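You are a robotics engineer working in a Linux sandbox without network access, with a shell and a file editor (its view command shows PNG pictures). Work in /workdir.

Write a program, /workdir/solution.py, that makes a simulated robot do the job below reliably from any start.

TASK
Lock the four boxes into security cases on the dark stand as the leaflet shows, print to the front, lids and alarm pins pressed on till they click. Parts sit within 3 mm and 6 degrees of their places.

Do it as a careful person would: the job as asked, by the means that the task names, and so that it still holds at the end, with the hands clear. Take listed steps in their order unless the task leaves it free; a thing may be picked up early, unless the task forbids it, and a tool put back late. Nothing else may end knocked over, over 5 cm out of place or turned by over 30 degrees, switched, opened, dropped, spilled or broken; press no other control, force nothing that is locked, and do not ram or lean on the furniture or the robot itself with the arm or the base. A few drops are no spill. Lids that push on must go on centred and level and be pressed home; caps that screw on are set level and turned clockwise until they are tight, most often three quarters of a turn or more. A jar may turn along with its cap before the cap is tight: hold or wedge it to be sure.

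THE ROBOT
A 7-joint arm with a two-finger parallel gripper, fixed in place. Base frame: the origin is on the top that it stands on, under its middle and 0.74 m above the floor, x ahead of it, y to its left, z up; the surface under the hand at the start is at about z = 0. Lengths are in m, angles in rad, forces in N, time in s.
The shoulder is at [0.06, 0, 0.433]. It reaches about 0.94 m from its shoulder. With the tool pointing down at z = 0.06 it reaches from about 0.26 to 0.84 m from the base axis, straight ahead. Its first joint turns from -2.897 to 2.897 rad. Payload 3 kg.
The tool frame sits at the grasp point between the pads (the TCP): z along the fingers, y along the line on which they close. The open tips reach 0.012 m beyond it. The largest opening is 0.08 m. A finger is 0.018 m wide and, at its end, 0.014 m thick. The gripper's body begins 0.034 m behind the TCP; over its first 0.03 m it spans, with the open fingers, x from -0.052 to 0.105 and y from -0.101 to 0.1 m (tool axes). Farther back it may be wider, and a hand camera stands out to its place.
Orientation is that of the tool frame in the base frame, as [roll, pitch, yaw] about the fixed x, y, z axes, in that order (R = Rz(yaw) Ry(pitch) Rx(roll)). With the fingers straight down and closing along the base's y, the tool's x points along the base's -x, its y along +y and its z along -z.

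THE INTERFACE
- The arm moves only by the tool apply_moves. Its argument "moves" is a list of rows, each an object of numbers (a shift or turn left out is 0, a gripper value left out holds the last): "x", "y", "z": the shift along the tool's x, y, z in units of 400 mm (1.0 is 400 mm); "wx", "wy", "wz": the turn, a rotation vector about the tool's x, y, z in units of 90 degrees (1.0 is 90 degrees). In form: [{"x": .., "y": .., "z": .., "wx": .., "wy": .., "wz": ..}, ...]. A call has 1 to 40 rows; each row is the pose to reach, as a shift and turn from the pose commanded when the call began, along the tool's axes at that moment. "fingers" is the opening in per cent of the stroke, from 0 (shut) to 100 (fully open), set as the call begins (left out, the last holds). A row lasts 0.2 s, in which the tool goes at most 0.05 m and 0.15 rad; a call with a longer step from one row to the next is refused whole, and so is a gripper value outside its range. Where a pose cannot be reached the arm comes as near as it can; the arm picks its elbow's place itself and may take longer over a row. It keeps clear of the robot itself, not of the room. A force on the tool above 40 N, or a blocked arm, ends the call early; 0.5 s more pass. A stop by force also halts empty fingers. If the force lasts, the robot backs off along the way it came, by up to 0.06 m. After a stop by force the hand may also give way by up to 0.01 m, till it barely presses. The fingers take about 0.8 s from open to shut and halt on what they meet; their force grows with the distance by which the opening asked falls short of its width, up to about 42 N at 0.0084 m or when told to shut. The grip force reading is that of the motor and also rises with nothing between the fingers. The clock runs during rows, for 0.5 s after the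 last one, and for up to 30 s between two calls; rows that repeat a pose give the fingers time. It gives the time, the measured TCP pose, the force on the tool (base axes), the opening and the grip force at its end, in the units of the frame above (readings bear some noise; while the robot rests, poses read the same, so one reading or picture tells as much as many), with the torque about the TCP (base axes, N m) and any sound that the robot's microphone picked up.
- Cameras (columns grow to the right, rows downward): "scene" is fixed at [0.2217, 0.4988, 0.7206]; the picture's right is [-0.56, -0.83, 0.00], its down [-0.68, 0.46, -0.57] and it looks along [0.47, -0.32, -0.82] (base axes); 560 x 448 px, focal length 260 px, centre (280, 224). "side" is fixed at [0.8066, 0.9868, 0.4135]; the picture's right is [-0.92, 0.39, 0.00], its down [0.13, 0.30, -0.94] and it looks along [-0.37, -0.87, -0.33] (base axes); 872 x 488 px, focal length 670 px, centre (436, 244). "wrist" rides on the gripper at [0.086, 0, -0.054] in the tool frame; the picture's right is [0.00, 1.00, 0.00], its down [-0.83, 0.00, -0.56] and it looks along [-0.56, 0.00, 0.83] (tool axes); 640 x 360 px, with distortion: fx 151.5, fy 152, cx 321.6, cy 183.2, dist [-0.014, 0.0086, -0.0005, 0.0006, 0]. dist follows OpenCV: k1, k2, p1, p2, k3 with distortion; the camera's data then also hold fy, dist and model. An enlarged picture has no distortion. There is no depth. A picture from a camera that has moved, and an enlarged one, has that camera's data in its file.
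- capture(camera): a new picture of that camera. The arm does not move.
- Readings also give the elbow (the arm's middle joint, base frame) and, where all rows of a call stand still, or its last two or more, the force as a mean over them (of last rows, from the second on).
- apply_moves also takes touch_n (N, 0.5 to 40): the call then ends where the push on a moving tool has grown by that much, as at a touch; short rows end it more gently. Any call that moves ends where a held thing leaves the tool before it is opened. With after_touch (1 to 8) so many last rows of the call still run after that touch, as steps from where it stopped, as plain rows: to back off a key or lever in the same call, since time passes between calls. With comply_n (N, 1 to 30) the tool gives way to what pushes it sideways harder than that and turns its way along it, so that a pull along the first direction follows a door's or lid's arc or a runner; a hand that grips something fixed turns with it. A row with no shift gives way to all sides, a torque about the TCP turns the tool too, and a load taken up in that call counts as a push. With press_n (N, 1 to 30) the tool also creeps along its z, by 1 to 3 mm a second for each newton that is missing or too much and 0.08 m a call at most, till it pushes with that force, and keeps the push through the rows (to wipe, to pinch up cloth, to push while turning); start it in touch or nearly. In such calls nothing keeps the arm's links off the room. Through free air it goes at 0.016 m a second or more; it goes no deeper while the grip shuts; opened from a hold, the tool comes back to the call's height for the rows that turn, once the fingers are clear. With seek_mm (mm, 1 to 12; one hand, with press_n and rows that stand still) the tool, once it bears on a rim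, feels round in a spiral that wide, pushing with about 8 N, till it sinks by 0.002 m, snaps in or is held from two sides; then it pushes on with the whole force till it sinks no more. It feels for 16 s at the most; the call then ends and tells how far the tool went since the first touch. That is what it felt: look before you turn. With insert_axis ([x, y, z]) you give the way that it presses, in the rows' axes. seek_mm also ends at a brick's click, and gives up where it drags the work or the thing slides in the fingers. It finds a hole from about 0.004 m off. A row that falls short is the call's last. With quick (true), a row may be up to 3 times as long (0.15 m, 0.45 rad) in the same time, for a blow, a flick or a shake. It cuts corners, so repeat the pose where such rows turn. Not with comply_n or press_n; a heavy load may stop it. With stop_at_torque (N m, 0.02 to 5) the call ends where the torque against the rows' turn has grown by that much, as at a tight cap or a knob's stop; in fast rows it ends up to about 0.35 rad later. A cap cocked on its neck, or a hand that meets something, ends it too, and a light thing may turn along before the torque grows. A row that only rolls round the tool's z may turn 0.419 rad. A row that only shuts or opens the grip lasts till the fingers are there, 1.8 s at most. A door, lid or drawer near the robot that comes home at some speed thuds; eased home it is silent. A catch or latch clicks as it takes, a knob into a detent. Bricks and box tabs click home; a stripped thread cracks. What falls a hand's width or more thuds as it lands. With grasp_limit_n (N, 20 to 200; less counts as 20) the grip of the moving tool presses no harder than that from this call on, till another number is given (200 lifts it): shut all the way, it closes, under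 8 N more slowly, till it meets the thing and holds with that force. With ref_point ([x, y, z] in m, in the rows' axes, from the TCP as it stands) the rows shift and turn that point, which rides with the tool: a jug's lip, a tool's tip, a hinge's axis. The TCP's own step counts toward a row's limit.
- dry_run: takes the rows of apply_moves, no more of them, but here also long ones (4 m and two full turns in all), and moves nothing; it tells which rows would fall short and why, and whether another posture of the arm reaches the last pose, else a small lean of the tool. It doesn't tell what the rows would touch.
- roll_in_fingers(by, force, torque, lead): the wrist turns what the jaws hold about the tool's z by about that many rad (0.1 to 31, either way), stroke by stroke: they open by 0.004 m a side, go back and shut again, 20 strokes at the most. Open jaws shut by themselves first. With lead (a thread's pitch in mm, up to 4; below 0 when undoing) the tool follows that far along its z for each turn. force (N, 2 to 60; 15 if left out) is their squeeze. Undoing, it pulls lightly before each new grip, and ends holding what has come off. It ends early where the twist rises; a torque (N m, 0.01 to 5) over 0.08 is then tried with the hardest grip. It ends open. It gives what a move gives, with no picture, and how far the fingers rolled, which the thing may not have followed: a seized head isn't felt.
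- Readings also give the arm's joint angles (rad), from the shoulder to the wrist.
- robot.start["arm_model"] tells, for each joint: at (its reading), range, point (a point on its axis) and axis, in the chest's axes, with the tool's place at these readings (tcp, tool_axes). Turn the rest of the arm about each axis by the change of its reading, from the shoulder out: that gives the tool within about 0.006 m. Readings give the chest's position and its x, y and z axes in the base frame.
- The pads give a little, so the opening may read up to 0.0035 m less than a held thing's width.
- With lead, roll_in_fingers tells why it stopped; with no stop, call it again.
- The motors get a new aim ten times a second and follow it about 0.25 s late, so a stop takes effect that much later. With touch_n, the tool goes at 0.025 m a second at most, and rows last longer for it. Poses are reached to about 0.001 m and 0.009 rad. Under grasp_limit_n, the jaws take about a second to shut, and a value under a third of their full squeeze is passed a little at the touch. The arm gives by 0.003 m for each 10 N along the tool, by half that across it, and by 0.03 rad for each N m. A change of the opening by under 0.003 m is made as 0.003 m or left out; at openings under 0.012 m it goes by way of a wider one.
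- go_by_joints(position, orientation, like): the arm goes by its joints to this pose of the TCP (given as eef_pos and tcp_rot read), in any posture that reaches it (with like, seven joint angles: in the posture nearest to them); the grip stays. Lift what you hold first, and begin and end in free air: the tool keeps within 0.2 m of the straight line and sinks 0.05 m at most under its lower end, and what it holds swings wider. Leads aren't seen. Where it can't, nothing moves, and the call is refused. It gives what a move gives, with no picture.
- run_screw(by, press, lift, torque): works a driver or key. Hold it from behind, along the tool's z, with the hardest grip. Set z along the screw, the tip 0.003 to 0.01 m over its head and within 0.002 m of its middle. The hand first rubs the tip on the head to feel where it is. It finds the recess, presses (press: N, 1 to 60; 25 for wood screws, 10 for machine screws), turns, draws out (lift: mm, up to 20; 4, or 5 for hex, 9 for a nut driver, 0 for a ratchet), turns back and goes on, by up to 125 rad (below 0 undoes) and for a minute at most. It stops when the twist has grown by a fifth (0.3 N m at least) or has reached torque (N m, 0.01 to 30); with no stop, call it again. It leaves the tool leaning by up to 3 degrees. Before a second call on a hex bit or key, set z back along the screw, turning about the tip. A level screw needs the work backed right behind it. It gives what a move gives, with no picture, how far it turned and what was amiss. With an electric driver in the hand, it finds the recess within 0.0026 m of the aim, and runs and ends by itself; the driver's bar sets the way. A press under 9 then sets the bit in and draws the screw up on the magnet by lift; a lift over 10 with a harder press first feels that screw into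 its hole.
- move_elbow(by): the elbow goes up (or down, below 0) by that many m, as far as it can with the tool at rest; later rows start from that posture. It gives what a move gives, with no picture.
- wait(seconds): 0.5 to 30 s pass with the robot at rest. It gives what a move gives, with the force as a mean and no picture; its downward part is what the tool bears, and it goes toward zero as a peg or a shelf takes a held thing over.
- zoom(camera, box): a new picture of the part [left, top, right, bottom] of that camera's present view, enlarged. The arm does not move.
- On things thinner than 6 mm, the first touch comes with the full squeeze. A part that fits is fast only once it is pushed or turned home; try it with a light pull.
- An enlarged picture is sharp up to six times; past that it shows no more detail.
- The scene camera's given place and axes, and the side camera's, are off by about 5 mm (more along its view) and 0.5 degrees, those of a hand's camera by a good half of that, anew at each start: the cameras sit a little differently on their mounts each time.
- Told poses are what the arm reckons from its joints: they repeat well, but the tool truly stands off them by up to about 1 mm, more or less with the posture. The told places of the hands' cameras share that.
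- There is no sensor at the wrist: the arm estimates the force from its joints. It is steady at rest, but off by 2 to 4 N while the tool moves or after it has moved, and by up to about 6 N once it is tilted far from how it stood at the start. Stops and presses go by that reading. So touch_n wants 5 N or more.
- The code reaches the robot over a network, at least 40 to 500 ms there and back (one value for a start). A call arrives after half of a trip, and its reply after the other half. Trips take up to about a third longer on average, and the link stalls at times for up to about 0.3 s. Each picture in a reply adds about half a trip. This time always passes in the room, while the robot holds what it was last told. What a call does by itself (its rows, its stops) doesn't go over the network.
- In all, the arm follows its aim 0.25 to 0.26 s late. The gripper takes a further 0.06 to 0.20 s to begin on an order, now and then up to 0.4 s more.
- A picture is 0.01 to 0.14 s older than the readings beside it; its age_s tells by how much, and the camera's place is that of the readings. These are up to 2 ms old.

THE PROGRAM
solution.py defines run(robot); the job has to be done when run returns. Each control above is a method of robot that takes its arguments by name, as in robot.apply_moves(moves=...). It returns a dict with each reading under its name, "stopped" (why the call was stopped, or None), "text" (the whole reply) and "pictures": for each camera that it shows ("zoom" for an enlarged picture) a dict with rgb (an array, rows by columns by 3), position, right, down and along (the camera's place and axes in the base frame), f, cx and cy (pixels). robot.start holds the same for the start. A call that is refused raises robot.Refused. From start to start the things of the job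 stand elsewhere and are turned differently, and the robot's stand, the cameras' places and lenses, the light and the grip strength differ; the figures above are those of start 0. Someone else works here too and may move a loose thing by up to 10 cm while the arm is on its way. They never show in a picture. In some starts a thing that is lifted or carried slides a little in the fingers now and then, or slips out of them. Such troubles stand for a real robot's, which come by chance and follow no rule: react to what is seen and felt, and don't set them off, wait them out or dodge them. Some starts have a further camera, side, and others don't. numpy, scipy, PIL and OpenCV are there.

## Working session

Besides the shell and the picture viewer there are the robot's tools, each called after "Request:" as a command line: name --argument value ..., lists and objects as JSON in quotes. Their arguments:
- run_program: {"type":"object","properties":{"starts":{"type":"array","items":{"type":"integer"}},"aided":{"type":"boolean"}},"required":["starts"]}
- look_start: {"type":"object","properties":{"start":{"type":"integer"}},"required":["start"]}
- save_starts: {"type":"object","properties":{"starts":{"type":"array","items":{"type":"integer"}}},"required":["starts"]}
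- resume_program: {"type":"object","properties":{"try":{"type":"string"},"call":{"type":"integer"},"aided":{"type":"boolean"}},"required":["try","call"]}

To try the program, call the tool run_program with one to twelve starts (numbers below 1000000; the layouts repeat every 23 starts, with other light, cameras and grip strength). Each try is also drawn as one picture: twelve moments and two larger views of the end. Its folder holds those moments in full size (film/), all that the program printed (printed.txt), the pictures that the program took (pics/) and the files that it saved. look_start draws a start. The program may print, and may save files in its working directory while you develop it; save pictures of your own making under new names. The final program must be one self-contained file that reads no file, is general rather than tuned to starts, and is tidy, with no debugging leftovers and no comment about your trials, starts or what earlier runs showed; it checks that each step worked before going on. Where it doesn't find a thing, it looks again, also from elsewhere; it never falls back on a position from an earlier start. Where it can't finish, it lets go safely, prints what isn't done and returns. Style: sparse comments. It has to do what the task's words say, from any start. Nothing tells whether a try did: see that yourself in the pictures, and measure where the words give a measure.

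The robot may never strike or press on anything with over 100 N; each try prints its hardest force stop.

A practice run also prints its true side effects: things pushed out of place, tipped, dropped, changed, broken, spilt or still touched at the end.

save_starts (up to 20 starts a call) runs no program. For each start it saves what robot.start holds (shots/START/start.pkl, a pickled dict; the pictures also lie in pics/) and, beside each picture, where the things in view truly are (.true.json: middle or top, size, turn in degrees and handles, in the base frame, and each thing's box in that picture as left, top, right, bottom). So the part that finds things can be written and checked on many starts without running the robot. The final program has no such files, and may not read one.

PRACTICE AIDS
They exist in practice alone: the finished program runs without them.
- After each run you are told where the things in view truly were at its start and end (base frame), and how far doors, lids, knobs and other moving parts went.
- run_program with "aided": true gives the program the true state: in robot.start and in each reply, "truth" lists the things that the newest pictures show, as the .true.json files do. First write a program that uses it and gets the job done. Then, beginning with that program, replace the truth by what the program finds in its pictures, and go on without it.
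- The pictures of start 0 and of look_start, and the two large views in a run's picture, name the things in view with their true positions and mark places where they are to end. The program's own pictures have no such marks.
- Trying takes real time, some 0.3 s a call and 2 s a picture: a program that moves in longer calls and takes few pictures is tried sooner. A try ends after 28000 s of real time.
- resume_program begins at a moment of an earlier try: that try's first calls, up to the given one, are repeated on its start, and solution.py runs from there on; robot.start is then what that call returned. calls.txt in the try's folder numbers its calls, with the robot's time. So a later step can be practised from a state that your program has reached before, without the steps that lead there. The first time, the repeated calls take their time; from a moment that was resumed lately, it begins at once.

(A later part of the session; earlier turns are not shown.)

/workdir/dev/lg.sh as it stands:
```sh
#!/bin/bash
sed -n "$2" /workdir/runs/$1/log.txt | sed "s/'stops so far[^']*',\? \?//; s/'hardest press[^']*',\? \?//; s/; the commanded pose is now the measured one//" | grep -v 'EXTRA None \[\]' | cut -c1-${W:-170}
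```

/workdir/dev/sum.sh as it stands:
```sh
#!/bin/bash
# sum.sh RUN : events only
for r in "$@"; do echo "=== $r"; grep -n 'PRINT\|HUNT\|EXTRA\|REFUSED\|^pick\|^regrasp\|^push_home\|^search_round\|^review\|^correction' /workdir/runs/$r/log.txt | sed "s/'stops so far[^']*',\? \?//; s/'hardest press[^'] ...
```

```bash
cd /workdir; N=90 dev/sum.sh 029_start73; N=60 dev/sum.sh 029_start86; N=90 dev/sum.sh 029_start101 | grep -v push_home
```

```text
=== 029_start73
58:review 
94:pick wide case cost 1.74
113:pick wide case cost 1.12
132:pick wide lid cost 0.11 ASIDE up [0. 0. 1.] at [215. 716.  23.]
150:pick tall case cost 0.73
172:pick tall case cost 0.04
192:pick tall box cost 0.32
211:pick tall box cost 0.10
230:pick wide box cost 0.39
237:  #130 EXTRA stopped in row 5: the held thing left the tool; the commanded pose is now the measured one ['stopped in row 5: the held thing left th
239:PRINT the part slipped out of the fingers
243:search_round wide box [245. 244.   0.]
256:  HUNT [36, 37, 38] wide box 0.80 at [246. 267.  41.] up [ 0.24 -0.01 -0.97] ceil 0.045 cpu 13
259:  HUNT [39, 40] wide box 0.79 at [246. 267.  40.] up [-0.25 -0.01  0.97] ceil 0.019 cpu 7
263:review 
291:pick wide box cost 0.47
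312:pick wide box cost 1.49
335:pick wide lid cost 0.08
358:pick wide lid cost 0.05
365:  #208 EXTRA stopped in row 5: the held thing left the tool; the commanded pose is now the measured one ['stopped in row 5: the held thing left th
367:PRINT the part slipped out of the fingers
371:search_round wide lid [215. 718.   0.]
384:  HUNT [58, 59, 60] wide lid 0.70 at [214. 773.  23.] up [-0.01 -0.01 -1.  ] ceil 0.045 cpu 28
387:  HUNT [61, 62] wide lid 0.70 at [214. 773.  20.] up [-0.   -0.14 -0.99] ceil 0.030 cpu 13
391:review 
419:regrasp wide lid direct inf
420:PRINT no grip on the wide lid
424:review 
444:regrasp wide lid direct inf
445:PRINT no grip on the wide lid
449:review 
470:regrasp wide lid direct inf
471:PRINT no grip on the wide lid
475:review 
496:pick tall lid cost 0.49
517:pick tall lid cost 0.66
540:pick pin cost 0.84
563:pick pin cost 0.32
585:pick pin cost 0.25
609:PRINT Not in place: 1 x wide lid, 1 x pin.
611:correction [-0.3 -0.7 -2.6  1.   2.7  1.4]
=== 029_start86
50:review 
89:search_round wide box [115. 142.   0.]
96:  HUNT [15, 16, 17] wide box 0.76 at [244. 144.  33.] up [ 0.01 -0.01  1.  ] ceil 0.045 cpu 8
99:  HUNT [18, 19] wide box 0.76 at [248. 144.  33.] up [ 0.   -0.06  1.  ] ceil 0.019 cpu 5
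101:  HUNT [18, 19, 20] wide box 0.73 at [245. 143.  33.] up [ 0.02  0.03 -1.  ] ceil 0.019 cpu 7
103:  HUNT [18, 19, 20, 21] wide box 0.68 at [245. 144.  33.] up [ 0.   -0.03  1.  ] ceil 0.019 cpu 8
107:search_round wide box [115. 242.   0.]
117:  HUNT [22, 23, 24] wide box 0.75 at [247. 245.  34.] up [-0.01  0.05 -1.  ] ceil 0.045 cpu 10
120:  HUNT [25, 26] wide box 0.73 at [243. 243.  33.] up [-0.04  0.1   0.99] ceil 0.020 cpu 5
123:  HUNT [25, 26, 27] wide box 0.71 at [247. 243.  32.] up [-0.03  0.06 -1.  ] ceil 0.017 cpu 6
126:  HUNT [25, 26, 27, 28] wide box 0.70 at [247. 243.  33.] up [0.03 0.06 1.  ] ceil 0.017 cpu 8
128:  HUNT [25, 26, 27, 28, 29] wide box 0.67 at [246. 244.  32.] up [-0.01 -0.01 -1.  ] ceil 0.017 cpu 9
132:search_round tall box [ 35. 142.   0.]
139:  HUNT [30, 31, 32] tall box -0.06 at [181. 156.  29.] up [ 0.28  0.96 -0.01] ceil 0.045 cpu 10
142:search_round tall box [288. 227.   0.]
155:  HUNT [33, 34, 35] tall box 0.68 at [326. 143.  48.] up [-0.02  0.    1.  ] ceil 0.045 cpu 11
158:  HUNT [36, 37] tall box 0.83 at [326. 144.  48.] up [ 0.    0.02 -1.  ] ceil 0.018 cpu 6
162:search_round tall box [ 35. 242.   0.]
172:  HUNT [38, 39, 40] tall box 0.21 at [187. 254.  22.] up [0.13 0.99 0.  ] ceil 0.045 cpu 10
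175:search_round tall box [ 18. 455.   0.]
185:  HUNT [41, 42, 43] tall box -0.09 at [190. 274.  38.] up [ 0.14  0.97 -0.22] ceil 0.045 cpu 9
188:search_round tall box [288. 227.   0.]
201:  HUNT [44, 45, 46] tall box 0.63 at [325. 243.  48.] up [-0.03  0.    1.  ] ceil 0.045 cpu 10
204:  HUNT [47, 48] tall box 0.77 at [327. 244.  48.] up [-0.01  0.04 -1.  ] ceil 0.018 cpu 6
208:search_round pin [180. 117.   0.]
215:  HUNT [49, 50, 51] pin 0.70 at [179. 168.  43.] up [-0.03  0.01 -1.  ] ceil 0.045 cpu 5
218:  HUNT [52, 53] pin 0.55 at [180. 169.  42.] up [ 0.01  0.03 -1.  ] ceil 0.050 cpu 3
222:search_round pin [180. 167.   0.]
232:  HUNT [54, 55, 56] pin 0.70 at [180. 268.  42.] up [ 0.01 -0.08 -1.  ] ceil 0.045 cpu 6
235:  HUNT [57, 58] pin 0.47 at [181. 222.  46.] up [ 0.07  0.05 -1.  ] ceil 0.049 cpu 3
236:  HUNT [54, 55, 56] pin 0.70 at [180. 268.  42.] up [ 0.01 -0.08 -1.  ] ceil 0.101 cpu 6
239:  HUNT [59, 60] pin 0.48 at [181. 221.  44.] up [ 0.1  -0.07 -0.99] ceil 0.049 cpu 3
242:search_round pin [288. 227.   0.]
255:  HUNT [61, 62, 63] pin 0.66 at [181. 117.  43.] up [ 0.    0.04 -1.  ] ceil 0.045 cpu 5
258:  HUNT [64, 65] pin 0.56 at [179. 118.  42.] up [-0.07  0.08 -0.99] ceil 0.050 cpu 2
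262:search_round pin [180. 217.   0.]
275:  HUNT [66, 67, 68] pin 0.67 at [180. 269.  41.] up [ 0.01  0.06 -1.  ] ceil 0.045 cpu 5
278:  HUNT [69, 70] pin 0.45 at [180. 270.  41.] up [ 0.02  0.05 -1.  ] ceil 0.048 cpu 2
279:  HUNT [66, 67, 68] pin 0.67 at [180. 269.  41.] up [ 0.01  0.06 -1.  ] ceil 0.101 cpu 6
282:  HUNT [71, 72] pin 0.46 at [181. 270.  41.] up [-0.    0.13 -0.99] ceil 0.048 cpu 3
285:search_round pin [288. 227.   0.]
298:  HUNT [73, 74, 75] pin 0.66 at [180. 216.  42.] up [ 0.02  0.02 -1.  ] ceil 0.045 cpu 5
301:  HUNT [76, 77] pin 0.54 at [180. 219.  42.] up [ 0.01 -0.04 -1.  ] ceil 0.049 cpu 2
302:  HUNT [73, 74, 75] pin 0.66 at [180. 216.  42.] up [ 0.02  0.02 -1.  ] ceil 0.101 cpu 6
305:  HUNT [78, 79] pin 0.53 at [180. 219.  42.] up [ 0.01 -0.05 -1.  ] ceil 0.049 cpu 3
308:search_round pin [310. -22.   0.]
315:  HUNT [80, 81, 82] pin 0.29 at [182. 114.  48.] up [ 0.33 -0.28 -0.9 ] ceil 0.045 cpu 6
316:  HUNT [80, 81, 82] pin 0.75 at [211. 173. 100.] up [ 0.73 -0.    0.69] ceil 0.101 cpu 6
319:  HUNT [83, 84] pin 0.61 at [179. 218.  42.] up [ 0.07  0.04 -1.  ] ceil 0.087 cpu 3
323:search_round pin [180. 267.   0.]
336:  HUNT [85, 86, 87] pin 0.70 at [181. 269.  42.] up [-0.07 -0.02 -1.  ] ceil 0.045 cpu 5
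339:  HUNT [88, 89] pin 0.47 at [179. 269.  41.] up [ 0.01 -0.01 -1.  ] ceil 0.048 cpu 3
340:  HUNT [85, 86, 87] pin 0.70 at [181. 269.  42.] up [-0.07 -0.02 -1.  ] ceil 0.101 cpu 7
343:  HUNT [90, 91] pin 0.46 at [179. 269.  42.] up [-0.03 -0.02 -1.  ] ceil 0.048 cpu 2
346:search_round pin [288. 227.   0.]
359:  HUNT [92, 93, 94] pin 0.63 at [180. 268.  42.] up [ 0.    0.02 -1.  ] ceil 0.045 cpu 5
362:  HUNT [95, 96] pin 0.44 at [181. 269.  41.] up [ 0.15  0.02 -0.99] ceil 0.049 cpu 3
363:  HUNT [92, 93, 94] pin 0.63 at [180. 268.  42.] up [ 0.    0.02 -1.  ] ceil 0.101 cpu 7
366:  HUNT [97, 98] pin 0.46 at [181. 269.  40.] up [ 0.15 -0.   -0.99] ceil 0.049 cpu 3
369:search_round pin [267. 476.   0.]
=== 029_start101
70:review 
117:review 
158:review 
191:pick wide case cost 1.06
208:  #69 EXTRA stopped in row 3: the force on the tool changed by as much as was asked; the commanded pose now lies on the row's line, as far along a
214:pick wide case cost 0.93
226:  #82 EXTRA stopped in row 8: the force on the tool changed by as much as was asked; the commanded pose now lies on the row's line, as far along a
233:  #87 EXTRA stopped in row 2: the force on the tool changed by as much as was asked; the commanded pose now lies on the row's line, as far along a
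240:  #92 EXTRA stopped in row 2: the force on the tool changed by as much as was asked; the commanded pose now lies on the row's line, as far along a
246:  #96 EXTRA stopped in row 7: the force on the tool changed by as much as was asked; the commanded pose now lies on the row's line, as far along a
253:  #101 EXTRA stopped in row 2: the force on the tool changed by as much as was asked; the commanded pose now lies on the row's line, as far along 
260:  #106 EXTRA stopped in row 2: the force on the tool changed by as much as was asked; the commanded pose now lies on the row's line, as far along 
267:  #111 EXTRA stopped in row 2: the force on the tool changed by as much as was asked; the commanded pose now lies on the row's line, as far along 
270:PRINT the wide case does not go in
284:review 
323:pick wide case cost 0.47
341:pick wide lid cost 0.75 ASIDE up [0. 0. 1.] at [501. 181.  23.]
359:pick wide lid cost 0.29 ASIDE up [0. 0. 1.] at [455. 138.  22.]
379:pick tall case cost 0.72
396:  #194 EXTRA stopped in row 3: the force on the tool changed by as much as was asked; the commanded pose now lies on the row's line, as far along 
403:pick tall case cost 0.11
424:pick tall box cost 1.07
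445:pick tall box cost 0.81
468:pick wide box cost 2.30
492:  #266 EXTRA stopped in row 7: the force on the tool changed by as much as was asked; the commanded pose now lies on the row's line, as far along 
506:pick wide box cost 2.57
515:  #283 go_by_joints REFUSED it found no way there; nothing moved
523:  #290 EXTRA stopped in row 8: the force on the tool changed by as much as was asked; the commanded pose now lies on the row's line, as far along 
529:pick wide lid cost 1.06
539:  #302 go_by_joints REFUSED it found no way there; nothing moved
540:  #304 go_by_joints REFUSED it found no way there; nothing moved
541:  #305 go_by_joints REFUSED it found no way there; nothing moved
556:pick wide lid cost 0.23
577:pick tall lid cost 0.74
599:pick tall lid cost 0.81
621:pick pin cost 2.67
629:  #369 go_by_joints REFUSED it found no way there; nothing moved
630:  #371 go_by_joints REFUSED it found no way there; nothing moved
631:  #373 go_by_joints REFUSED it found no way there; nothing moved
646:pick pin cost 1.48
654:  #391 go_by_joints REFUSED it found no way there; nothing moved
655:  #392 go_by_joints REFUSED it found no way there; nothing moved
672:pick pin cost 1.50
697:pick pin cost 0.77
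724:PRINT All four boxes are locked in their cases.
726:correction [ 1.6 -0.7 -1.7  2.7 -5.5  0.5]
```

View /workdir/runs/029_start73/film.png

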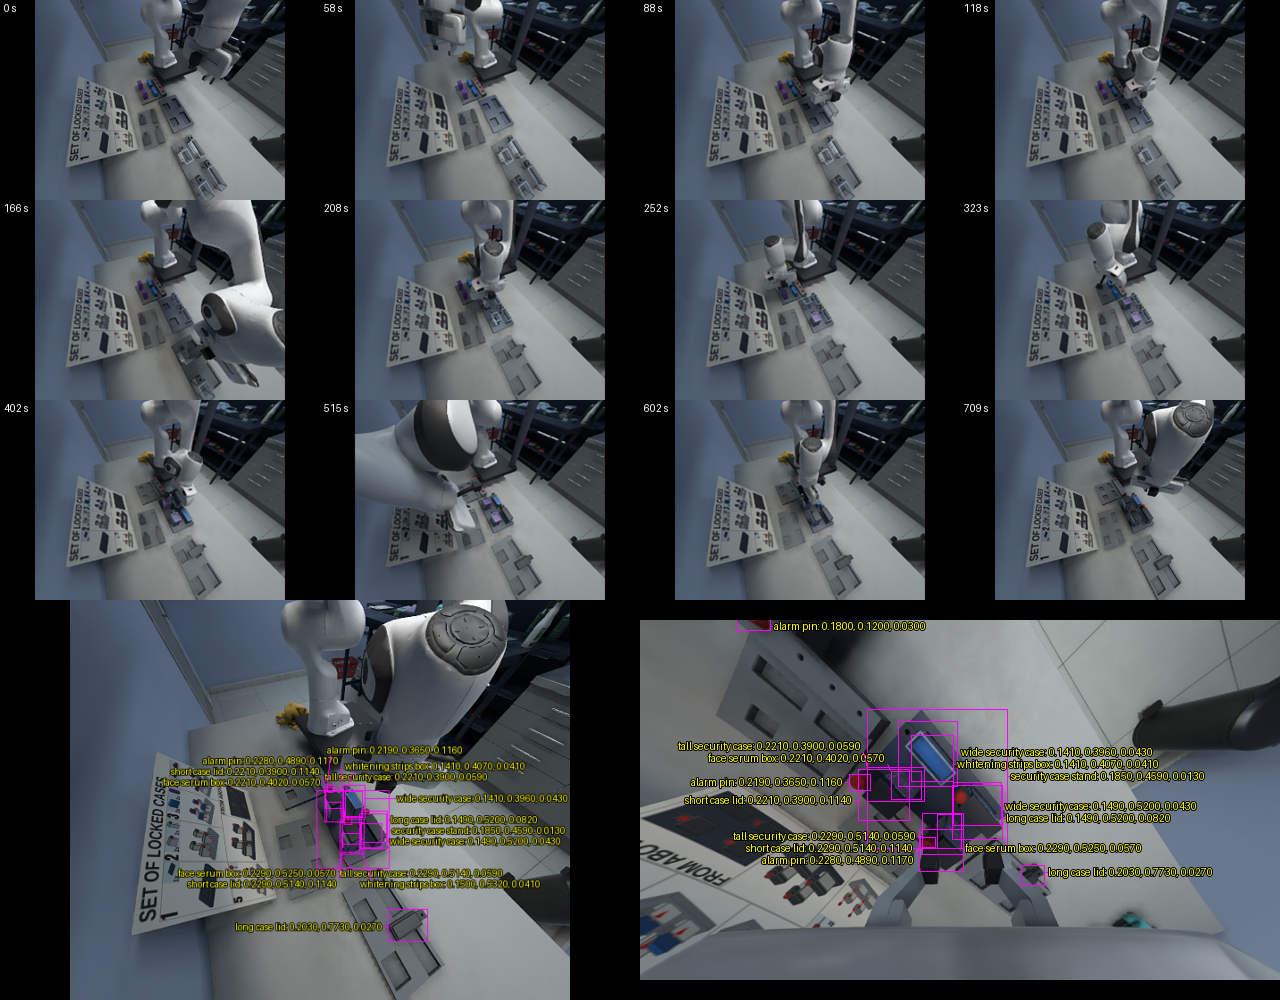

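```bash
cd /workdir; dev/lg.sh 029_start86 '1,90p'
```

```text
  #1 t2 n2 z350.7   [ 0.2 -0.3  0.  -2.  -0.  -0. ] F [ 0.  0. -0.] w80.1
  see[None] stand 0.86 [ 0.  -1.2  1.1  1.1 -0.1 47.8] f226 [200.8 480.    1.1] -87.5
  see[None] stand 0.54 [  3.8  -0.8  -0.2   0.7  -0.2 -32. ] f226 [202.5 479.9  -0.2] 92.3
  see[None] stand 0.35 [ -4.   -7.6  -0.7   0.2   0.5 -55.6] f226 [365.6 461.9  -0.7] -78.5
  see[None] stand 0.60 [ 2.8  0.7 -0.8 -0.3 -0.2 56.9] f152 [374.7 445.2  -0.8] -87.0
  see[None] stand 0.51 [ 0.8 -4.  -0.6  0.4 -0.3 -1.8] f152 [377.9 453.   -0.6] 94.1
  see[None] stand 0.44 [ 0.3 -3.1  0.4  0.1 -0.1 57.1] f152 [290.9 168.    0.4] -92.0
  see[None] stand 0.79 [ 2.7  3.7 -2.7 -3.2  2.5 36.1] f621 [201.7 485.3  -2.7] -88.2
  see[None] stand 0.53 [  3.6   3.7  -0.6  -4.   -2.7 -38.7] f621 [198.1 487.4  -0.6] 91.9
  see[None] stand 0.39 [ -2.2  -2.    1.   -0.2   0.8 -47.9] f621 [192.3 518.1   1. ] 96.4
  see[None] box tray 0.66 [ 2.1  0.4 -1.1 -0.7  0.7 12.9] f226 [282.4 197.9  -1.1] -89.5
  see[None] box tray 0.36 [-1.3 -2.9 -0.6 -0.   0.1  4.9] f226 [ 72.8 198.6  -0.6] 89.5
  see[None] box tray 0.18 [-2.6 -1.4  0.1  0.2 -0.2 -4.2] f226 [215.6 441.5   0.1] 93.9
  see[None] box tray 0.74 [-0.7 -0.5 -0.  -2.2 -0.3  9.5] f152 [285.5 192.8  -0. ] -89.7
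  see[None] box tray 0.83 [-4.   2.7 -0.8  0.6 -0.4 12.4] f152 [ 75.3 192.   -0.8] 89.9
  see[None] box tray 0.34 [-0.3 -3.9  1.  -0.5  2.3  7.2] f152 [302.1 739.6   1. ] -79.9
  see[None] box tray 0.53 [ 4.2 -0.5 -3.1 -4.4  4.3  2.5] f621 [277.5 207.8  -3.1] -90.1
  see[None] box tray 0.20 [ -4.3  -5.4   0.5  -3.2  -1.1 -44.6] f621 [203.7 500.1   0.5] 91.6
  see[None] box tray 0.13 [-5.4  2.2  1.6 -0.3  0.5 -3. ] f621 [238.2 190.1   1.6] 113.9
  see[None] case tray 0.59 [ 2.1 -1.1  1.4 -1.1 -1.2  0.5] f226 [245.1 757.8   1.4] -85.3
  see[None] case tray 0.09 [ 8.2 -1.4  0.2  1.9  0.6  1.2] f226 [387.5 468.2   0.2] 89.2
  see[None] case tray 0.02 [-6.3 -6.3 -0.1  0.2 -0.  34.6] f226 [372.3 450.9  -0.1] -93.3
  see[None] case tray 0.26 [-5.5 -2.3 -1.1 -0.4  1.  53.2] f152 [288.2 434.5  -1.1] 92.2
  see[None] case tray 0.15 [ -4.    0.3  -1.    1.4  -0.5 -55. ] f152 [286.3 304.   -1. ] -93.4
  see[None] case tray 0.63 [-2.9 -3.4  1.5  0.2 -0.7 44.1] f152 [242.4 750.6   1.5] -82.8
  see[None] case tray 0.71 [ 4.8  2.6 -3.5 -0.1  4.8 -9.5] f621 [249.  759.5  -3.5] -85.8
  see[None] case tray 0.05 [-1.7 -9.3 -0.   0.5  0.8 55.6] f621 [709.4 209.9  -0. ] 142.2
  see[None] case tray 0.11 [ 9.5 -4.6 -0.4 -0.7 -1.2 -5. ] f621 [369.9 481.8  -0.4] 93.9
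  see[None] lid tray 0.63 [ -0.4  -1.2   0.    0.1  -0.3 -19.8] f226 [372.8 452.3   0. ] -86.4
  see[None] lid tray 0.27 [ 7.5  5.3  0.2 -0.7 -0.  -8.9] f226 [368.1 459.    0.2] 93.6
  see[None] lid tray 0.27 [ 1.8 -1.1 -0.1 -0.   0.4 15.2] f226 [219.1 193.7  -0.1] 90.0
  see[None] lid tray 0.65 [  0.4   1.1  -0.1  -0.1  -1.  -19.8] f152 [375.1 443.7  -0.1] -86.4
  see[None] lid tray 0.36 [ -1.1   0.4   0.9  -0.5   0.3 -16. ] f152 [373.6 442.9   0.9] 93.2
  see[None] lid tray 0.25 [ 0.4 -1.4 -0.1 -0.  -0.  42.8] f152 [356.5 443.9  -0.1] -97.8
  see[None] lid tray 0.69 [  1.2   3.   -1.6  -2.2   4.9 -30.3] f621 [369.1 459.   -1.6] -87.0
  see[None] lid tray 0.33 [-3.6  3.7 -0.3 -0.3 -2.9 13.2] f621 [366.6 460.2  -0.3] 94.9
  see[None] lid tray 0.26 [ -2.4   0.4   0.8  -0.7  -0.7 -61.2] f621 [225.5 149.6   0.8] 85.7
  #2 t27 swing [158. 409. 426.] [ 1.4 -0.3 -0.1  2.4 -0.   1.1  0.3] dq 0.03 w80.1
  see[1] stand 0.92 [-1.4 -0.9 -3.  -0.5 -3.4  6.7] f432 [207.9 473.4  -3. ] -87.7
  see[1] stand 0.57 [ 0.9  1.2 -2.3 -0.5  2.4 -4.7] f432 [207.5 472.8  -2.3] 92.2
  see[1] stand 0.26 [  2.7  -5.5   0.2   0.2   0.3 -64.6] f432 [220.3 467.8   0.2] -76.8
  see[2] fingers 0.93 [-1.1 -1.3  1.7 -0.2  0.   0.1] f406 [160.1 408.9 424.5] 62.8
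  see[1] stand 0.92 [-0.  -0.  -3.1  0.2 -5.1 -0.5] f432 [207.9 473.4  -3.1] -87.7
  #5 t34 swing [347. 483. 350.] [ 1.1  0.2 -0.1  2.   0.2  1.  -2.3] dq 0.05 w80.1
  see[3] stand 0.94 [-1.6 -0.2 -0.4 -0.8 -2.6  9.9] f601 [207.2 472.5  -0.4] -87.4
  see[3] stand 0.50 [  1.7 -10.5  -0.4  -1.1  -6.7  23.1] f601 [222.  472.9  -0.4] 92.8
  see[3] stand 0.23 [-0.3 -7.1  1.8 -1.5  2.  65.4] f601 [228.6 480.8   1.8] -99.2
  see[4] fingers 0.93 [ 0.4  0.3 -0.7  0.1 -0.  -0.1] f406 [347.9 483.  350.7] 177.5
  see[3] stand 0.94 [ 0.  -0.  -0.4 -0.6 -2.9  0.1] f601 [207.2 472.5  -0.4] -87.4
review 
  see[5] stand 0.93 [ 0.2 -4.1 -1.2  1.2 -2.  26.9] f603 [207.7 473.4  -1.2] -87.5
  see[6] leaflet 0.96 [-6.3 -1.8 -0.5 -0.2  0.6 15.6] f165 [468.4 370.6  -0.5] -89.6
  see[6] leaflet 0.58 [ -7.5  -0.5   0.    0.2  -0.2 -16.1] f165 [460.4 339.7   0. ] -81.1
  see[6] leaflet 0.25 [  6.3  -5.8  -1.    2.4  -0.6 -48.5] f165 [342.9 380.4  -1. ] -72.6
  see[7] box tray 0.34 [-5.5 -1.1 -0.8 -1.6  1.4 34.8] f603 [ 76.3 190.5  -0.8] 90.4
  see[7] box tray 0.22 [  6.    5.3   0.3  -1.3  -0.2 -75. ] f603 [ 77.2 185.2   0.3] 94.1
  see[7] box tray 0.10 [-10.7  -5.2   0.4  -0.9   2.4  62.2] f603 [ 82.2 156.5   0.4] 82.0
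  see[8] box tray 0.41 [-4.9  2.4 -0.3 -1.3 -0.7 21.4] f369 [ 76.8 191.2  -0.3] 90.1
  see[8] box tray 0.20 [ -0.3  -8.   -0.3   0.8  -0.3 -58.8] f369 [207.3 192.3  -0.3] 90.5
  see[8] box tray 0.30 [-4.6 -5.  -0.6  0.2 -0.9 67.4] f369 [75.8 94.9 -0.6] 87.8
  see[9] case tray 0.79 [ -4.1  -2.2  -1.7  -0.5  -3.  -50.8] f589 [250.3 751.2  -1.7] -85.3
  see[9] wide case 0.80 [ 1.6  1.  -0.3 -0.2 -1.4  0.9] f589 [205.5 819.7   3.7] -85.2
  see[9] wide case 0.80 [ 0.8  0.8 -0.3 -0.1 -1.2  0.7] f589 [215.6 695.8   3.7] -85.2
  see[9] tall case 0.86 [ 1.3  0.5 -0.6 -1.1 -1.2  1.5] f589 [284.7 826.5   3.4] -85.2
  see[9] tall case 0.81 [ 0.6  0.3 -0.6 -1.5 -1.2  0.1] f589 [294.8 702.6   3.4] -85.3
  see[10] lid tray 0.79 [ 0.1  0.5  0.4  7.   0.6 35.5] f491 [377.6 447.    0.4] -86.5
  see[10] lid tray 0.18 [-4.8  8.7 -0.9 -0.   0.8 75.6] f491 [366.4 442.4  -0.9] -94.1
  see[10] wide lid 0.81 [-0.3 -0.3 -0.1  0.  -0.   0.8] f491 [332.9 518.1  11.9] -86.4
  see[10] wide lid 0.83 [ 0.3 -0.3 -0.   0.   0.1  3. ] f491 [340.6 392.7  12. ] -86.3
  see[10] tall lid 0.78 [ 0.1 -0.3  0.   0.2 -0.   2.3] f491 [412.7 522.7  12. ] -86.3
  see[10] tall lid 0.82 [ 0.2 -0.1  0.   0.   0.2 -1.9] f491 [420.6 397.8  12. ] -86.6
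  #14 t43 swing [194. 244. 352.] [ 0.9 -0.4  0.1  2.7  0.2  1.4  0.3] dq 0.01 w80.1
  see[11] box tray 0.35 [-5.5 -2.6 -2.1 -0.3 -1.  52.4] f421 [ 77.8 190.4  -2.1] 91.4
  see[11] box tray 0.29 [  8.5   0.5  -1.2  -0.2   1.3 -67.4] f421 [ 77.6 184.4  -1.2] 94.5
  see[11] box tray 0.16 [-9.2  7.2 -0.7 -1.4  0.4 67.5] f421 [ 70.4 156.4  -0.7] 82.3
  see[12] box tray 0.44 [-5.  -1.  -0.7 -1.4 -0.2 34.1] f258 [ 76.2 191.   -0.7] 90.9
  see[12] box tray 0.22 [  2.3   0.5   0.1   0.4  -0.3 -17.4] f258 [82.4 78.2  0.1] 97.9
  see[12] box tray 0.22 [-7.3 -2.9  0.7  0.2  0.1 64.7] f258 [ 68.8 108.3   0.7] 82.7
  #17 t50 swing [106. 456. 374.] [ 1.8  0.  -0.4  2.1 -0.   1.4 -3.2] dq 0.09 w80.1
  see[13] box tray 0.26 [-5.5 -3.  -1.2 -2.6  3.  39.4] f603 [ 78.1 190.4  -1.2] 90.7
  see[13] box tray 0.13 [  8.2   2.4  -1.4  -0.6   1.8 -72.2] f603 [ 79.7 183.8  -1.4] 94.2
  see[13] box tray 0.05 [-5.2 -1.5 -0.   0.7  1.2 61.9] f603 [ 91.7 206.6  -0. ] 82.0
  see[14] box tray 0.29 [-4.8 -3.1 -0.3 -0.6  0.3 32.6] f369 [ 78.3 191.2  -0.3] 90.8
  see[14] box tray 0.13 [  0.5  -5.   -1.3   0.9  -2.5 -61.4] f369 [ 72.2 281.3  -1.3] 95.4
  see[14] box tray 0.16 [  1.4 -11.   -1.8   0.7   1.5  66. ] f369 [214.4 204.2  -1.8] 87.7
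  (review cpu 5.9)
== advance after call 19
  #20 t53 n2 z376.8   [0.  0.  0.  1.  3.3 0.7] F [-1. -2.  2.] w80.1
search_round wide box [115. 142.   0.]
  #21 t57 swing [218. 200. 211.] [ 0.4 -0.2  0.5  2.9  0.3  0.8 -3.1] dq 0.05 w80.1
```

```bash
cd /workdir; W=190 dev/lg.sh 029_start101 '150,290p'
```

```text
  see[23] stand 0.68 [ 0.3  0.3 -1.7  0.1 -0.  -1.3] f163 [296.5 -25.9  -1.7] -141.4
  #42 t91 n2 z46.3 o52  [ 0.1  0.3 -0.7  3.3  5.  -1.3] F [ 0. -3.  1.] w52.2
  #43 t93 n5 z26.3   [ 0.1  0.2 -0.3  4.6  3.4 -1.3] F [-1. -2.  1.] w52.2 9
  #44 t94 n1 z26.3 o0  [ 0.2  0.1 -0.1  3.   2.2  1.9] F [-0. -2.  1.] w41.2
  #45 t95 n2 z28.0   [ -0.8  -0.5  -1.5  -0.1   2.4 -27.1] F [-1.  0. -3.] w41.8
  #46 t96 n1 z28.0 o52  [ 0.4 -0.6  0.3 -0.1  2.4  0.9] F [-1. -3. -1.] w51.9
== advance after call 46
  #47 t98 n8 z177.8   [ 0.1  0.1 -0.5 -1.   1.6  1. ] F [-2. -0. -0.] w51.9
review 
  #48 t104 swing [334. -82. 275.] [-0.4 -0.4  0.1  2.9  0.1  0.9  0.1] dq 0.02 w51.9
  see[24] stand 0.75 [ -0.2   0.4  -2.1  -0.7   0.  -40.1] f393 [296.8 -26.4  -2.1] -139.9
  see[24] stand 0.25 [  1.7  -9.3  -0.1   0.1  -0.  -76. ] f393 [300.  -37.8  -0.1] -132.0
  see[25] leaflet 0.89 [ -4.9  -1.    2.   -0.5  -1.7 -27.2] f266 [ 370.6 -314.5    2. ] -134.1
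  see[25] leaflet 0.38 [-10.8  -4.9  -0.8   1.1   1.2 -21.1] f266 [ 350.3 -335.2   -0.8] -126.9
  see[25] leaflet 0.34 [-5.  -0.8 -0.2  0.3  0.1 -9.7] f266 [ 342.  -366.1   -0.2] -122.8
  see[26] box tray 0.70 [-3.3 -2.4 -0.1  1.5  3.3 26.8] f311 [ 125.8 -274.9   -0.1] -134.7
  see[26] box tray 0.20 [  9.2   2.5  -0.3   0.4   0.3 -72.7] f311 [ 141.7 -263.7   -0.3] -130.5
  see[26] wide box 0.84 [-1.4 -0.   0.   0.1 -0.  -2.8] f311 [ 134.4 -209.2    4. ] -135.2
  see[26] wide box 0.88 [ 0.4 -0.2  0.  -0.1 -0.1 -1. ] f311 [  63.3 -280.8    4. ] -135.6
  see[26] tall box 0.75 [ 0.4 -0.1 -0.   0.1 -0.  -0.3] f311 [ 189.8 -266.8    3.9] -134.9
  see[26] tall box 0.83 [ 0.5 -0.2  0.   0.  -0.1 -2.9] f311 [ 119.2 -337.2    3.9] -135.0
  see[26] pin 0.33 [ 0.2 -0.2 -0.   0.   0.   0. ] f311 [ 105.3 -146.7   37. ] -134.7
  see[26] pin 0.83 [ 0.4 -0.  -0.  -0.  -0.  -0. ] f311 [  69.6 -182.8   36.9] -134.7
  see[26] pin 0.82 [ 0.5 -0.1 -0.   0.   0.   0. ] f311 [  34.1 -218.1   36.9] -134.7
  see[26] pin 0.79 [ 0.5  0.3 -0.  -0.   0.  -0. ] f311 [  -1.4 -253.5   36.9] -134.7
  see[27] case tray 0.72 [-0.4  0.3 -0.2  0.1 -0.4 26.1] f419 [510.3 140.2  -0.2] -135.9
  see[27] case tray 0.20 [ -5.    2.1  -2.7   4.1   0.1 -73.3] f419 [519.2 121.1  -2.7] -151.6
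  see[27] wide case 0.69 [ 0.1  0.  -0.1  0.4 -0.6  0. ] f419 [533.8 218.6   3.7] -135.9
  see[27] wide case 0.85 [ 0.2  0.  -0.1  0.2 -0.3 -0.9] f419 [444.7 132.4   3.7] -135.9
  see[27] tall case 0.72 [-0.1  0.1 -0.2  0.2 -0.3  0.1] f419 [589.1 161.6   3.5] -135.8
  see[27] tall case 0.77 [ 0.   0.1 -0.2 -0.  -0.3 -1.4] f419 [500.1  75.2   3.6] -135.9
  see[28] lid tray 0.64 [-0.1  0.4  0.1  1.6 -1.  25.2] f563 [ 414.7 -133.6    0.1] -136.0
  see[28] lid tray 0.11 [  4.8   0.8   1.1   0.7   0.1 -43. ] f563 [ 414.8 -156.7    1.1] -149.9
  see[28] wide lid 0.69 [-0.1  0.1 -0.1  0.2 -0.   1.3] f563 [438.9 -54.4  11.9] -136.0
  see[28] wide lid 0.75 [ 0.   0.1 -0.   0.3  0.   0.9] f563 [ 349.8 -140.4   12. ] -136.1
  see[28] tall lid 0.65 [-0.1  0.2 -0.1  0.1 -0.   0.9] f563 [ 494.1 -111.5   11.8] -135.9
  see[28] tall lid 0.66 [-0.   0.2 -0.   0.2  0.  -0.7] f563 [ 404.8 -197.7   11.9] -136.0
  #54 t110 swing [  54. -235.  336.] [-1.7 -0.5 -0.1  2.8  0.2  1.4  0.3] dq 0.01 w51.9
  see[29] pin 0.89 [ 0.1  0.2 -0.  -0.   0.  -0. ] f459 [ 105.6 -146.9   36.9] -134.7
  (review cpu 6.0)
== advance after call 55
pick wide case cost 1.06 tcp [-24.   0.  69.] x [0.66 0.   0.75]
  #56 t122 swing [ 440. -137.  300.] [-0.4  0.1  0.   2.2  0.   1.4 -0.1] dq 0.02 w51.9
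  #57 t125 swing [551. 236. 218.] [ 0.6  0.8 -0.1  1.4 -0.2  1.7 -0.2] dq 0.01 w51.9
  #58 t126 n5 z132.4 o46  [-0.4 -0.4 -0.2  3.1  1.3  1.8] F [-2. -3.  2.] w46.1
  see[30] wide case 0.59 [-1.2 -0.3 -0.2 -0.7  0.5  2.7] f436 [534.4 219.6   3.5] -135.7
  #60 t128 n3 z92.2 o46  [ 0.2 -0.2  0.3  2.3  1.2 -0.9] F [-3. -2. -1.] w46.1
  #61 t129 n5 z72.2   [ 0.2 -0.2 -0.6  3.7 -0.2  0.1] F [-3. -1.  2.] w46.1 9
  #62 t131 n1 z72.2 o0  [ 0.3 -0.1 -0.4  3.7 -0.2  0.1] F [-3. -1.  2.] w33.6
  (pick cpu 3.3)
put 
  #63 t134 n7 z195.2   [-0.2 -0.1  0.1  3.7 -0.2  0.1] F [-3. -1.  0.] w33.6
  #64 t137 swing [247. -16. 190.] [ 0.4  0.  -0.2  2.9 -0.4  1.1 -0.1] dq 0.01 w33.6
  #65 t138 n4 z119.7   [-0.6 -0.1  0.   0.6 -2.4  3.4] F [-2. -2.  1.] w33.6
  held[31] wide case 0.56 [ 0.1  0.5 -0.3  0.   0.1  0.3] True
  see[31] stand 0.51 [ 0.3  0.9 -1.1 -0.1  0.2  0.3] f246 [297.1 -27.2  -1.1] -139.9
  #67 t140 n2 z109.3   [ 0.3 -0.2  0.4  0.2 -2.4  4.9] F [-2. -2.  0.] w33.6
  #68 t142 n8 z89.3   [-0.   0.  -0.1  1.1 -0.3  2.5] F [-3. -1.  1.] w33.6 8
  #69 EXTRA stopped in row 3: the force on the tool changed by as much as was asked; the commanded pose now lies on the row's line, as far along as the tool got ["stopped in row 3: the force
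  #69 t144 n3 z75.3  FAIL [ 0.2 -0.1  0.6  0.  -1.2  4.2] F [-3. -2.  1.] w33.6 10
  #70 t145 n1 z75.9 o46  [ 0.   0.  -0.1 -0.   0.  -0. ] F [-3. -2.  1.] w45.5
  #71 t146 n3 z115.9   [-0.2  0.1  0.1  1.3 -1.5  0. ] F [-3.  1. -1.] w45.5
  see[32] wide case 0.54 [-0.3  0.8  0.5  4.4  0.1 -2.6] f384 [230.  -32.4   7.5] -140.1
== advance after call 72
pick wide case cost 0.93 tcp [-32.   0.  72.] x [ 0.93 -0.    0.36]
  #73 t152 swing [468. 155. 146.] [ 0.4  0.4 -0.   2.3 -0.2  0.8 -0.2] dq 0.01 w45.5
  see[33] wide case 0.59 [-0.  -0.3 -0.3  0.1 -0.2  1.3] f426 [444.5 132.6   3.4] -135.9
  #75 t153 n4 z95.8 o46  [ 0.5 -0.2  0.   0.8 -2.4 -1. ] F [-2. -1.  2.] w45.5
  #76 t155 n5 z75.8   [ 0.2 -0.1 -0.2  0.8 -2.4 -1. ] F [-2. -1.  1.] w45.5 9
  #77 t156 n1 z75.8 o0  [ 0.1 -0.1 -0.3 -0.6 -1.  -2. ] F [-2. -1.  1.] w33.6
put 
  #78 t158 n4 z123.8   [-0.6 -0.1 -0.3  0.8 -2.4 -1. ] F [-1. -2. -2.] w33.6
  #79 t159 swing [349.  69. 117.] [ 0.5  0.3 -0.2  2.8 -0.2  0.4 -0.2] dq 0.02 w33.6
  held[34] wide case 0.66 [-2.   0.   3.5 -1.7 88.1  0.2] True
  see[34] stand 0.57 [ 0.3 -0.3 -1.  -0.2 -0.2 -1.5] f210 [296.7 -27.1  -2. ] -140.0
  #81 t162 n3 z116.3   [ 0.5  0.2 -0.2  0.5  3.7  0.3] F [-3. -2.  0.] w33.6
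  #82 EXTRA stopped in row 8: the force on the tool changed by as much as was asked; the commanded pose now lies on the row's line, as far along as the tool got ["stopped in row 8: the force
  #82 t164 n8 z96.3  FAIL [-0.3  0.4  0.4 -0.8  5.3  2.3] F [-2. -1.  3.] w33.6 8
  #83 t165 n3 z120.3   [-0.  -0.2  0.2 -0.3 -6.1  2.2] F [-2. -2. -1.] w33.6
  held[35] wide case 0.66 [-0.2  0.1  1.2 -1.3  0.5 -1.5] True
  see[35] stand 0.57 [ 0.   0.  -0.4 -0.3 -0.  -1.3] f211 [296.7 -27.2  -2.4] -140.1
  #85 t167 n2 z117.1   [ 0.7 -0.1  0.1  0.4 -4.8 -4.3] F [-2. -4.  1.] w33.6
  #86 t169 n8 z97.1   [ 0.1 -0.2  0.1  1.9 -3.6 -4.9] F [-2. -3.  2.] w33.6 8
  #87 EXTRA stopped in row 2: the force on the tool changed by as much as was asked; the commanded pose now lies on the row's line, as far along as the tool got ["stopped in row 2: the force
  #87 t170 n3 z83.1  FAIL [ 0.3 -0.  13.8  1.9 -3.6 -4.9] F [-1. -3.  2.] w33.6 10
  #88 t171 n3 z121.1   [-0.1 -0.2  0.4  0.4 -4.8  4.7] F [-1. -1. -3.] w33.6
  held[36] wide case 0.67 [ 0.3 -0.  -0.1  0.  -0.4 -0.3] True
  see[36] stand 0.58 [ 0.   0.1  0.2 -0.2 -0.1  1.5] f213 [296.7 -27.3  -2.2] -140.0
  #90 t173 n2 z117.1   [ 0.2 -0.4  0.5  1.9 -6.8  3.4] F [-1. -1. -0.] w33.6
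  #91 t176 n8 z97.1   [ 0.3  0.1 -0.3  3.4 -5.5  2.9] F [-2. -1. -0.] w33.6 8
  #92 EXTRA stopped in row 2: the force on the tool changed by as much as was asked; the commanded pose now lies on the row's line, as far along as the tool got ["stopped in row 2: the force
  #92 t177 n3 z83.1  FAIL [ 0.3  0.1 13.5  3.4 -5.5  2.9] F [-1. -1.  4.] w33.6 10
  #93 t178 n3 z121.1   [-0.3 -0.1 -0.3 -5.8  2.4  3.5] F [-2. -2. -2.] w33.6
  held[37] wide case 0.65 [-0.1 -0.1 -0.2 -1.3  1.8  1. ] True
  see[37] stand 0.56 [-0.1 -0.1  0.1 -0.1 -0.1 -0.5] f213 [296.7 -27.1  -2.1] -140.0
  #95 t180 n2 z117.0   [-0.5 -0.5 -0.6 -6.2  4.2  2.6] F [-2. -3.  1.] w33.6
  #96 EXTRA stopped in row 7: the force on the tool changed by as much as was asked; the commanded pose now lies on the row's line, as far along as the tool got ["stopped in row 7: the force
  #96 t182 n7 z97.0  FAIL [-0.3 -0.4  0.1 -6.8  5.   1.6] F [-3. -1.  3.] w33.6 8
  #97 t183 n3 z121.0   [-0.3 -0.4 -0.3  3.6 -4.5  3. ] F [-1. -1. -2.] w33.6
  held[38] wide case 0.65 [ 0.4  0.  -0.5 -1.7 -0.6 -0.3] True
  see[38] stand 0.55 [ 0.3 -0.1  0.  -0.1 -0.1  0.3] f212 [296.4 -27.2  -2.1] -140.0
  #99 t185 n2 z116.4   [-0.2  0.4 -0.2  5.9 -4.8 -0.5] F [ 1. -1. -0.] w33.6
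  #100 t187 n7 z96.4   [-0.3  0.1  0.3  6.  -4.8  1.5] F [-1. -1.  1.] w33.6 8
  #101 EXTRA stopped in row 2: the force on the tool changed by as much as was asked; the commanded pose now lies on the row's line, as far along as the tool got ["stopped in row 2: the forc
  #101 t188 n3 z82.4  FAIL [-0.2  0.  14.1  6.  -4.8  1.5] F [-1. -2.  3.] w33.6 10
  #102 t189 n3 z120.4   [ 0.7  0.3 -0.5 -3.9  3.9  2. ] F [-3. -3. -1.] w33.6
  held[39] wide case 0.65 [-0.2  0.2  1.   0.8 -1.8 -1.7] True
  see[39] stand 0.55 [-0.1  0.   0.1 -0.3 -0.1 -0.5] f211 [296.4 -27.2  -2. ] -140.0
  #104 t191 n2 z117.5   [ 0.3 -0.  -0.1 -3.1  2.2 -4.6] F [-2. -3.  0.] w33.6
  #105 t193 n8 z97.5   [-0.1  0.4  0.2 -2.6  0.  -4.3] F [-0. -0.  1.] w33.6 8
  #106 EXTRA stopped in row 2: the force on the tool changed by as much as was asked; the commanded pose now lies on the row's line, as far along as the tool got ["stopped in row 2: the forc
  #106 t194 n3 z83.5  FAIL [ 0.  -0.2 13.2 -1.1  1.3 -3.9] F [-2. -1.  1.] w33.6 10
  #107 t195 n3 z121.5   [-0.1 -0.   0.3 -1.8  0.7 -5.6] F [-2. -2. -0.] w33.6
  held[40] wide case 0.65 [ 0.  -0.1 -0.7 -0.   0.6  0.4] True
  see[40] stand 0.56 [-0.1  0.1 -0.1 -0.3 -0.  -2. ] f213 [296.5 -27.2  -2. ] -140.1
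  #109 t197 n2 z116.8   [-0.3  0.1  0.3 -3.7  2.4 -4. ] F [-2. -2.  2.] w33.6
  #110 t200 n8 z96.8   [-0.5  0.1  0.3  1.   7.6 -6. ] F [-5.  0.  2.] w33.6 8
  #111 EXTRA stopped in row 2: the force on the tool changed by as much as was asked; the commanded pose now lies on the row's line, as far along as the tool got ["stopped in row 2: the forc
  #111 t200 n3 z82.8  FAIL [-0.6  0.1 14.   1.   7.6 -8. ] F [-3. -1.  4.] w33.6 10
  #112 t202 n3 z120.8   [ 0.5  0.2  0.2 -1.9 -1.3  6.2] F [-2. -2. -0.] w33.6
PRINT the wide case does not go in
  #113 t202 n1 z120.8   [ 0.4  0.1 -0.  -1.9 -1.3  6.2] F [-2. -2. -0.] w33.6
== advance after call 113
put 
  #114 t205 swing [426. 330. 127.] [ 0.6  0.5  0.1  2.2 -0.1  0.7  0.1] dq 0.0 w33.6
  #115 t207 n3 z101.9   [-0.2 -0.3  0.6 -0.4 -0.7  2.2] F [-1. -4.  0.] w33.6
  held[41] wide case 0.64 [-0.3 -0.1 -0.9  0.3 -1.3  0.5] True
  #117 t209 n2 z92.1   [-0.3  0.2  0.1  0.  -2.   1.8] F [-0. -2.  1.] w33.6
  #118 t211 n7 z74.1   [ 0.7  0.6  2.6 -2.3  3.8  4.3] F [-1. -4.  8.] w33.6 8
  #119 t212 n1 z74.1 o46  [ 0.7  0.4  2.4 -2.9  6.   2. ] F [-1. -3.  2.] w46.4
  #120 t213 n3 z114.1   [-0.4  0.1  0.2 -4.8 -2.2  3.9] F [-2.  0. -0.] w46.4
  see[42] wide case 0.75 [-2.9  0.2 -1.2  0.2 -1.1  6.5] f338 [402.9 312.2  -1.2] -139.8
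== advance after call 121
  #122 t215 n4 z179.2   [-0.  -0.1  0.9 -4.2 -2.9  1.9] F [-1. -2. -2.] w46.4
review 
  #123 t220 swing [ 353. -112.  358.] [-0.3 -0.3 -0.2  2.6  0.2  1.4  0.5] dq 0.01 w46.4
  see[43] stand 0.71 [-0.  -1.2 -1.8 -6.  -8.9 31.3] f587 [295.8 -26.2  -1.8] -139.8
  see[44] leaflet 0.31 [-2.6 -8.2  0.2 -0.1  0.4  7.2] f222 [ 281.8 -138.8    0.2] -145.9
  see[44] leaflet 0.28 [  1.6   0.7  -0.   -0.1   0.2 -13.7] f222 [ 335.6 -196.7   -0. ] -133.4
  see[44] leaflet 0.17 [-5.3  0.5  0.1  0.4 -0.5 -3.8] f222 [ 323.6 -179.     0.1] -125.9
  see[45] leaflet 0.31 [-3.4 -8.9 -0.1 -0.5  0.3 15.3] f204 [ 282.1 -137.7   -0.1] -145.5
```

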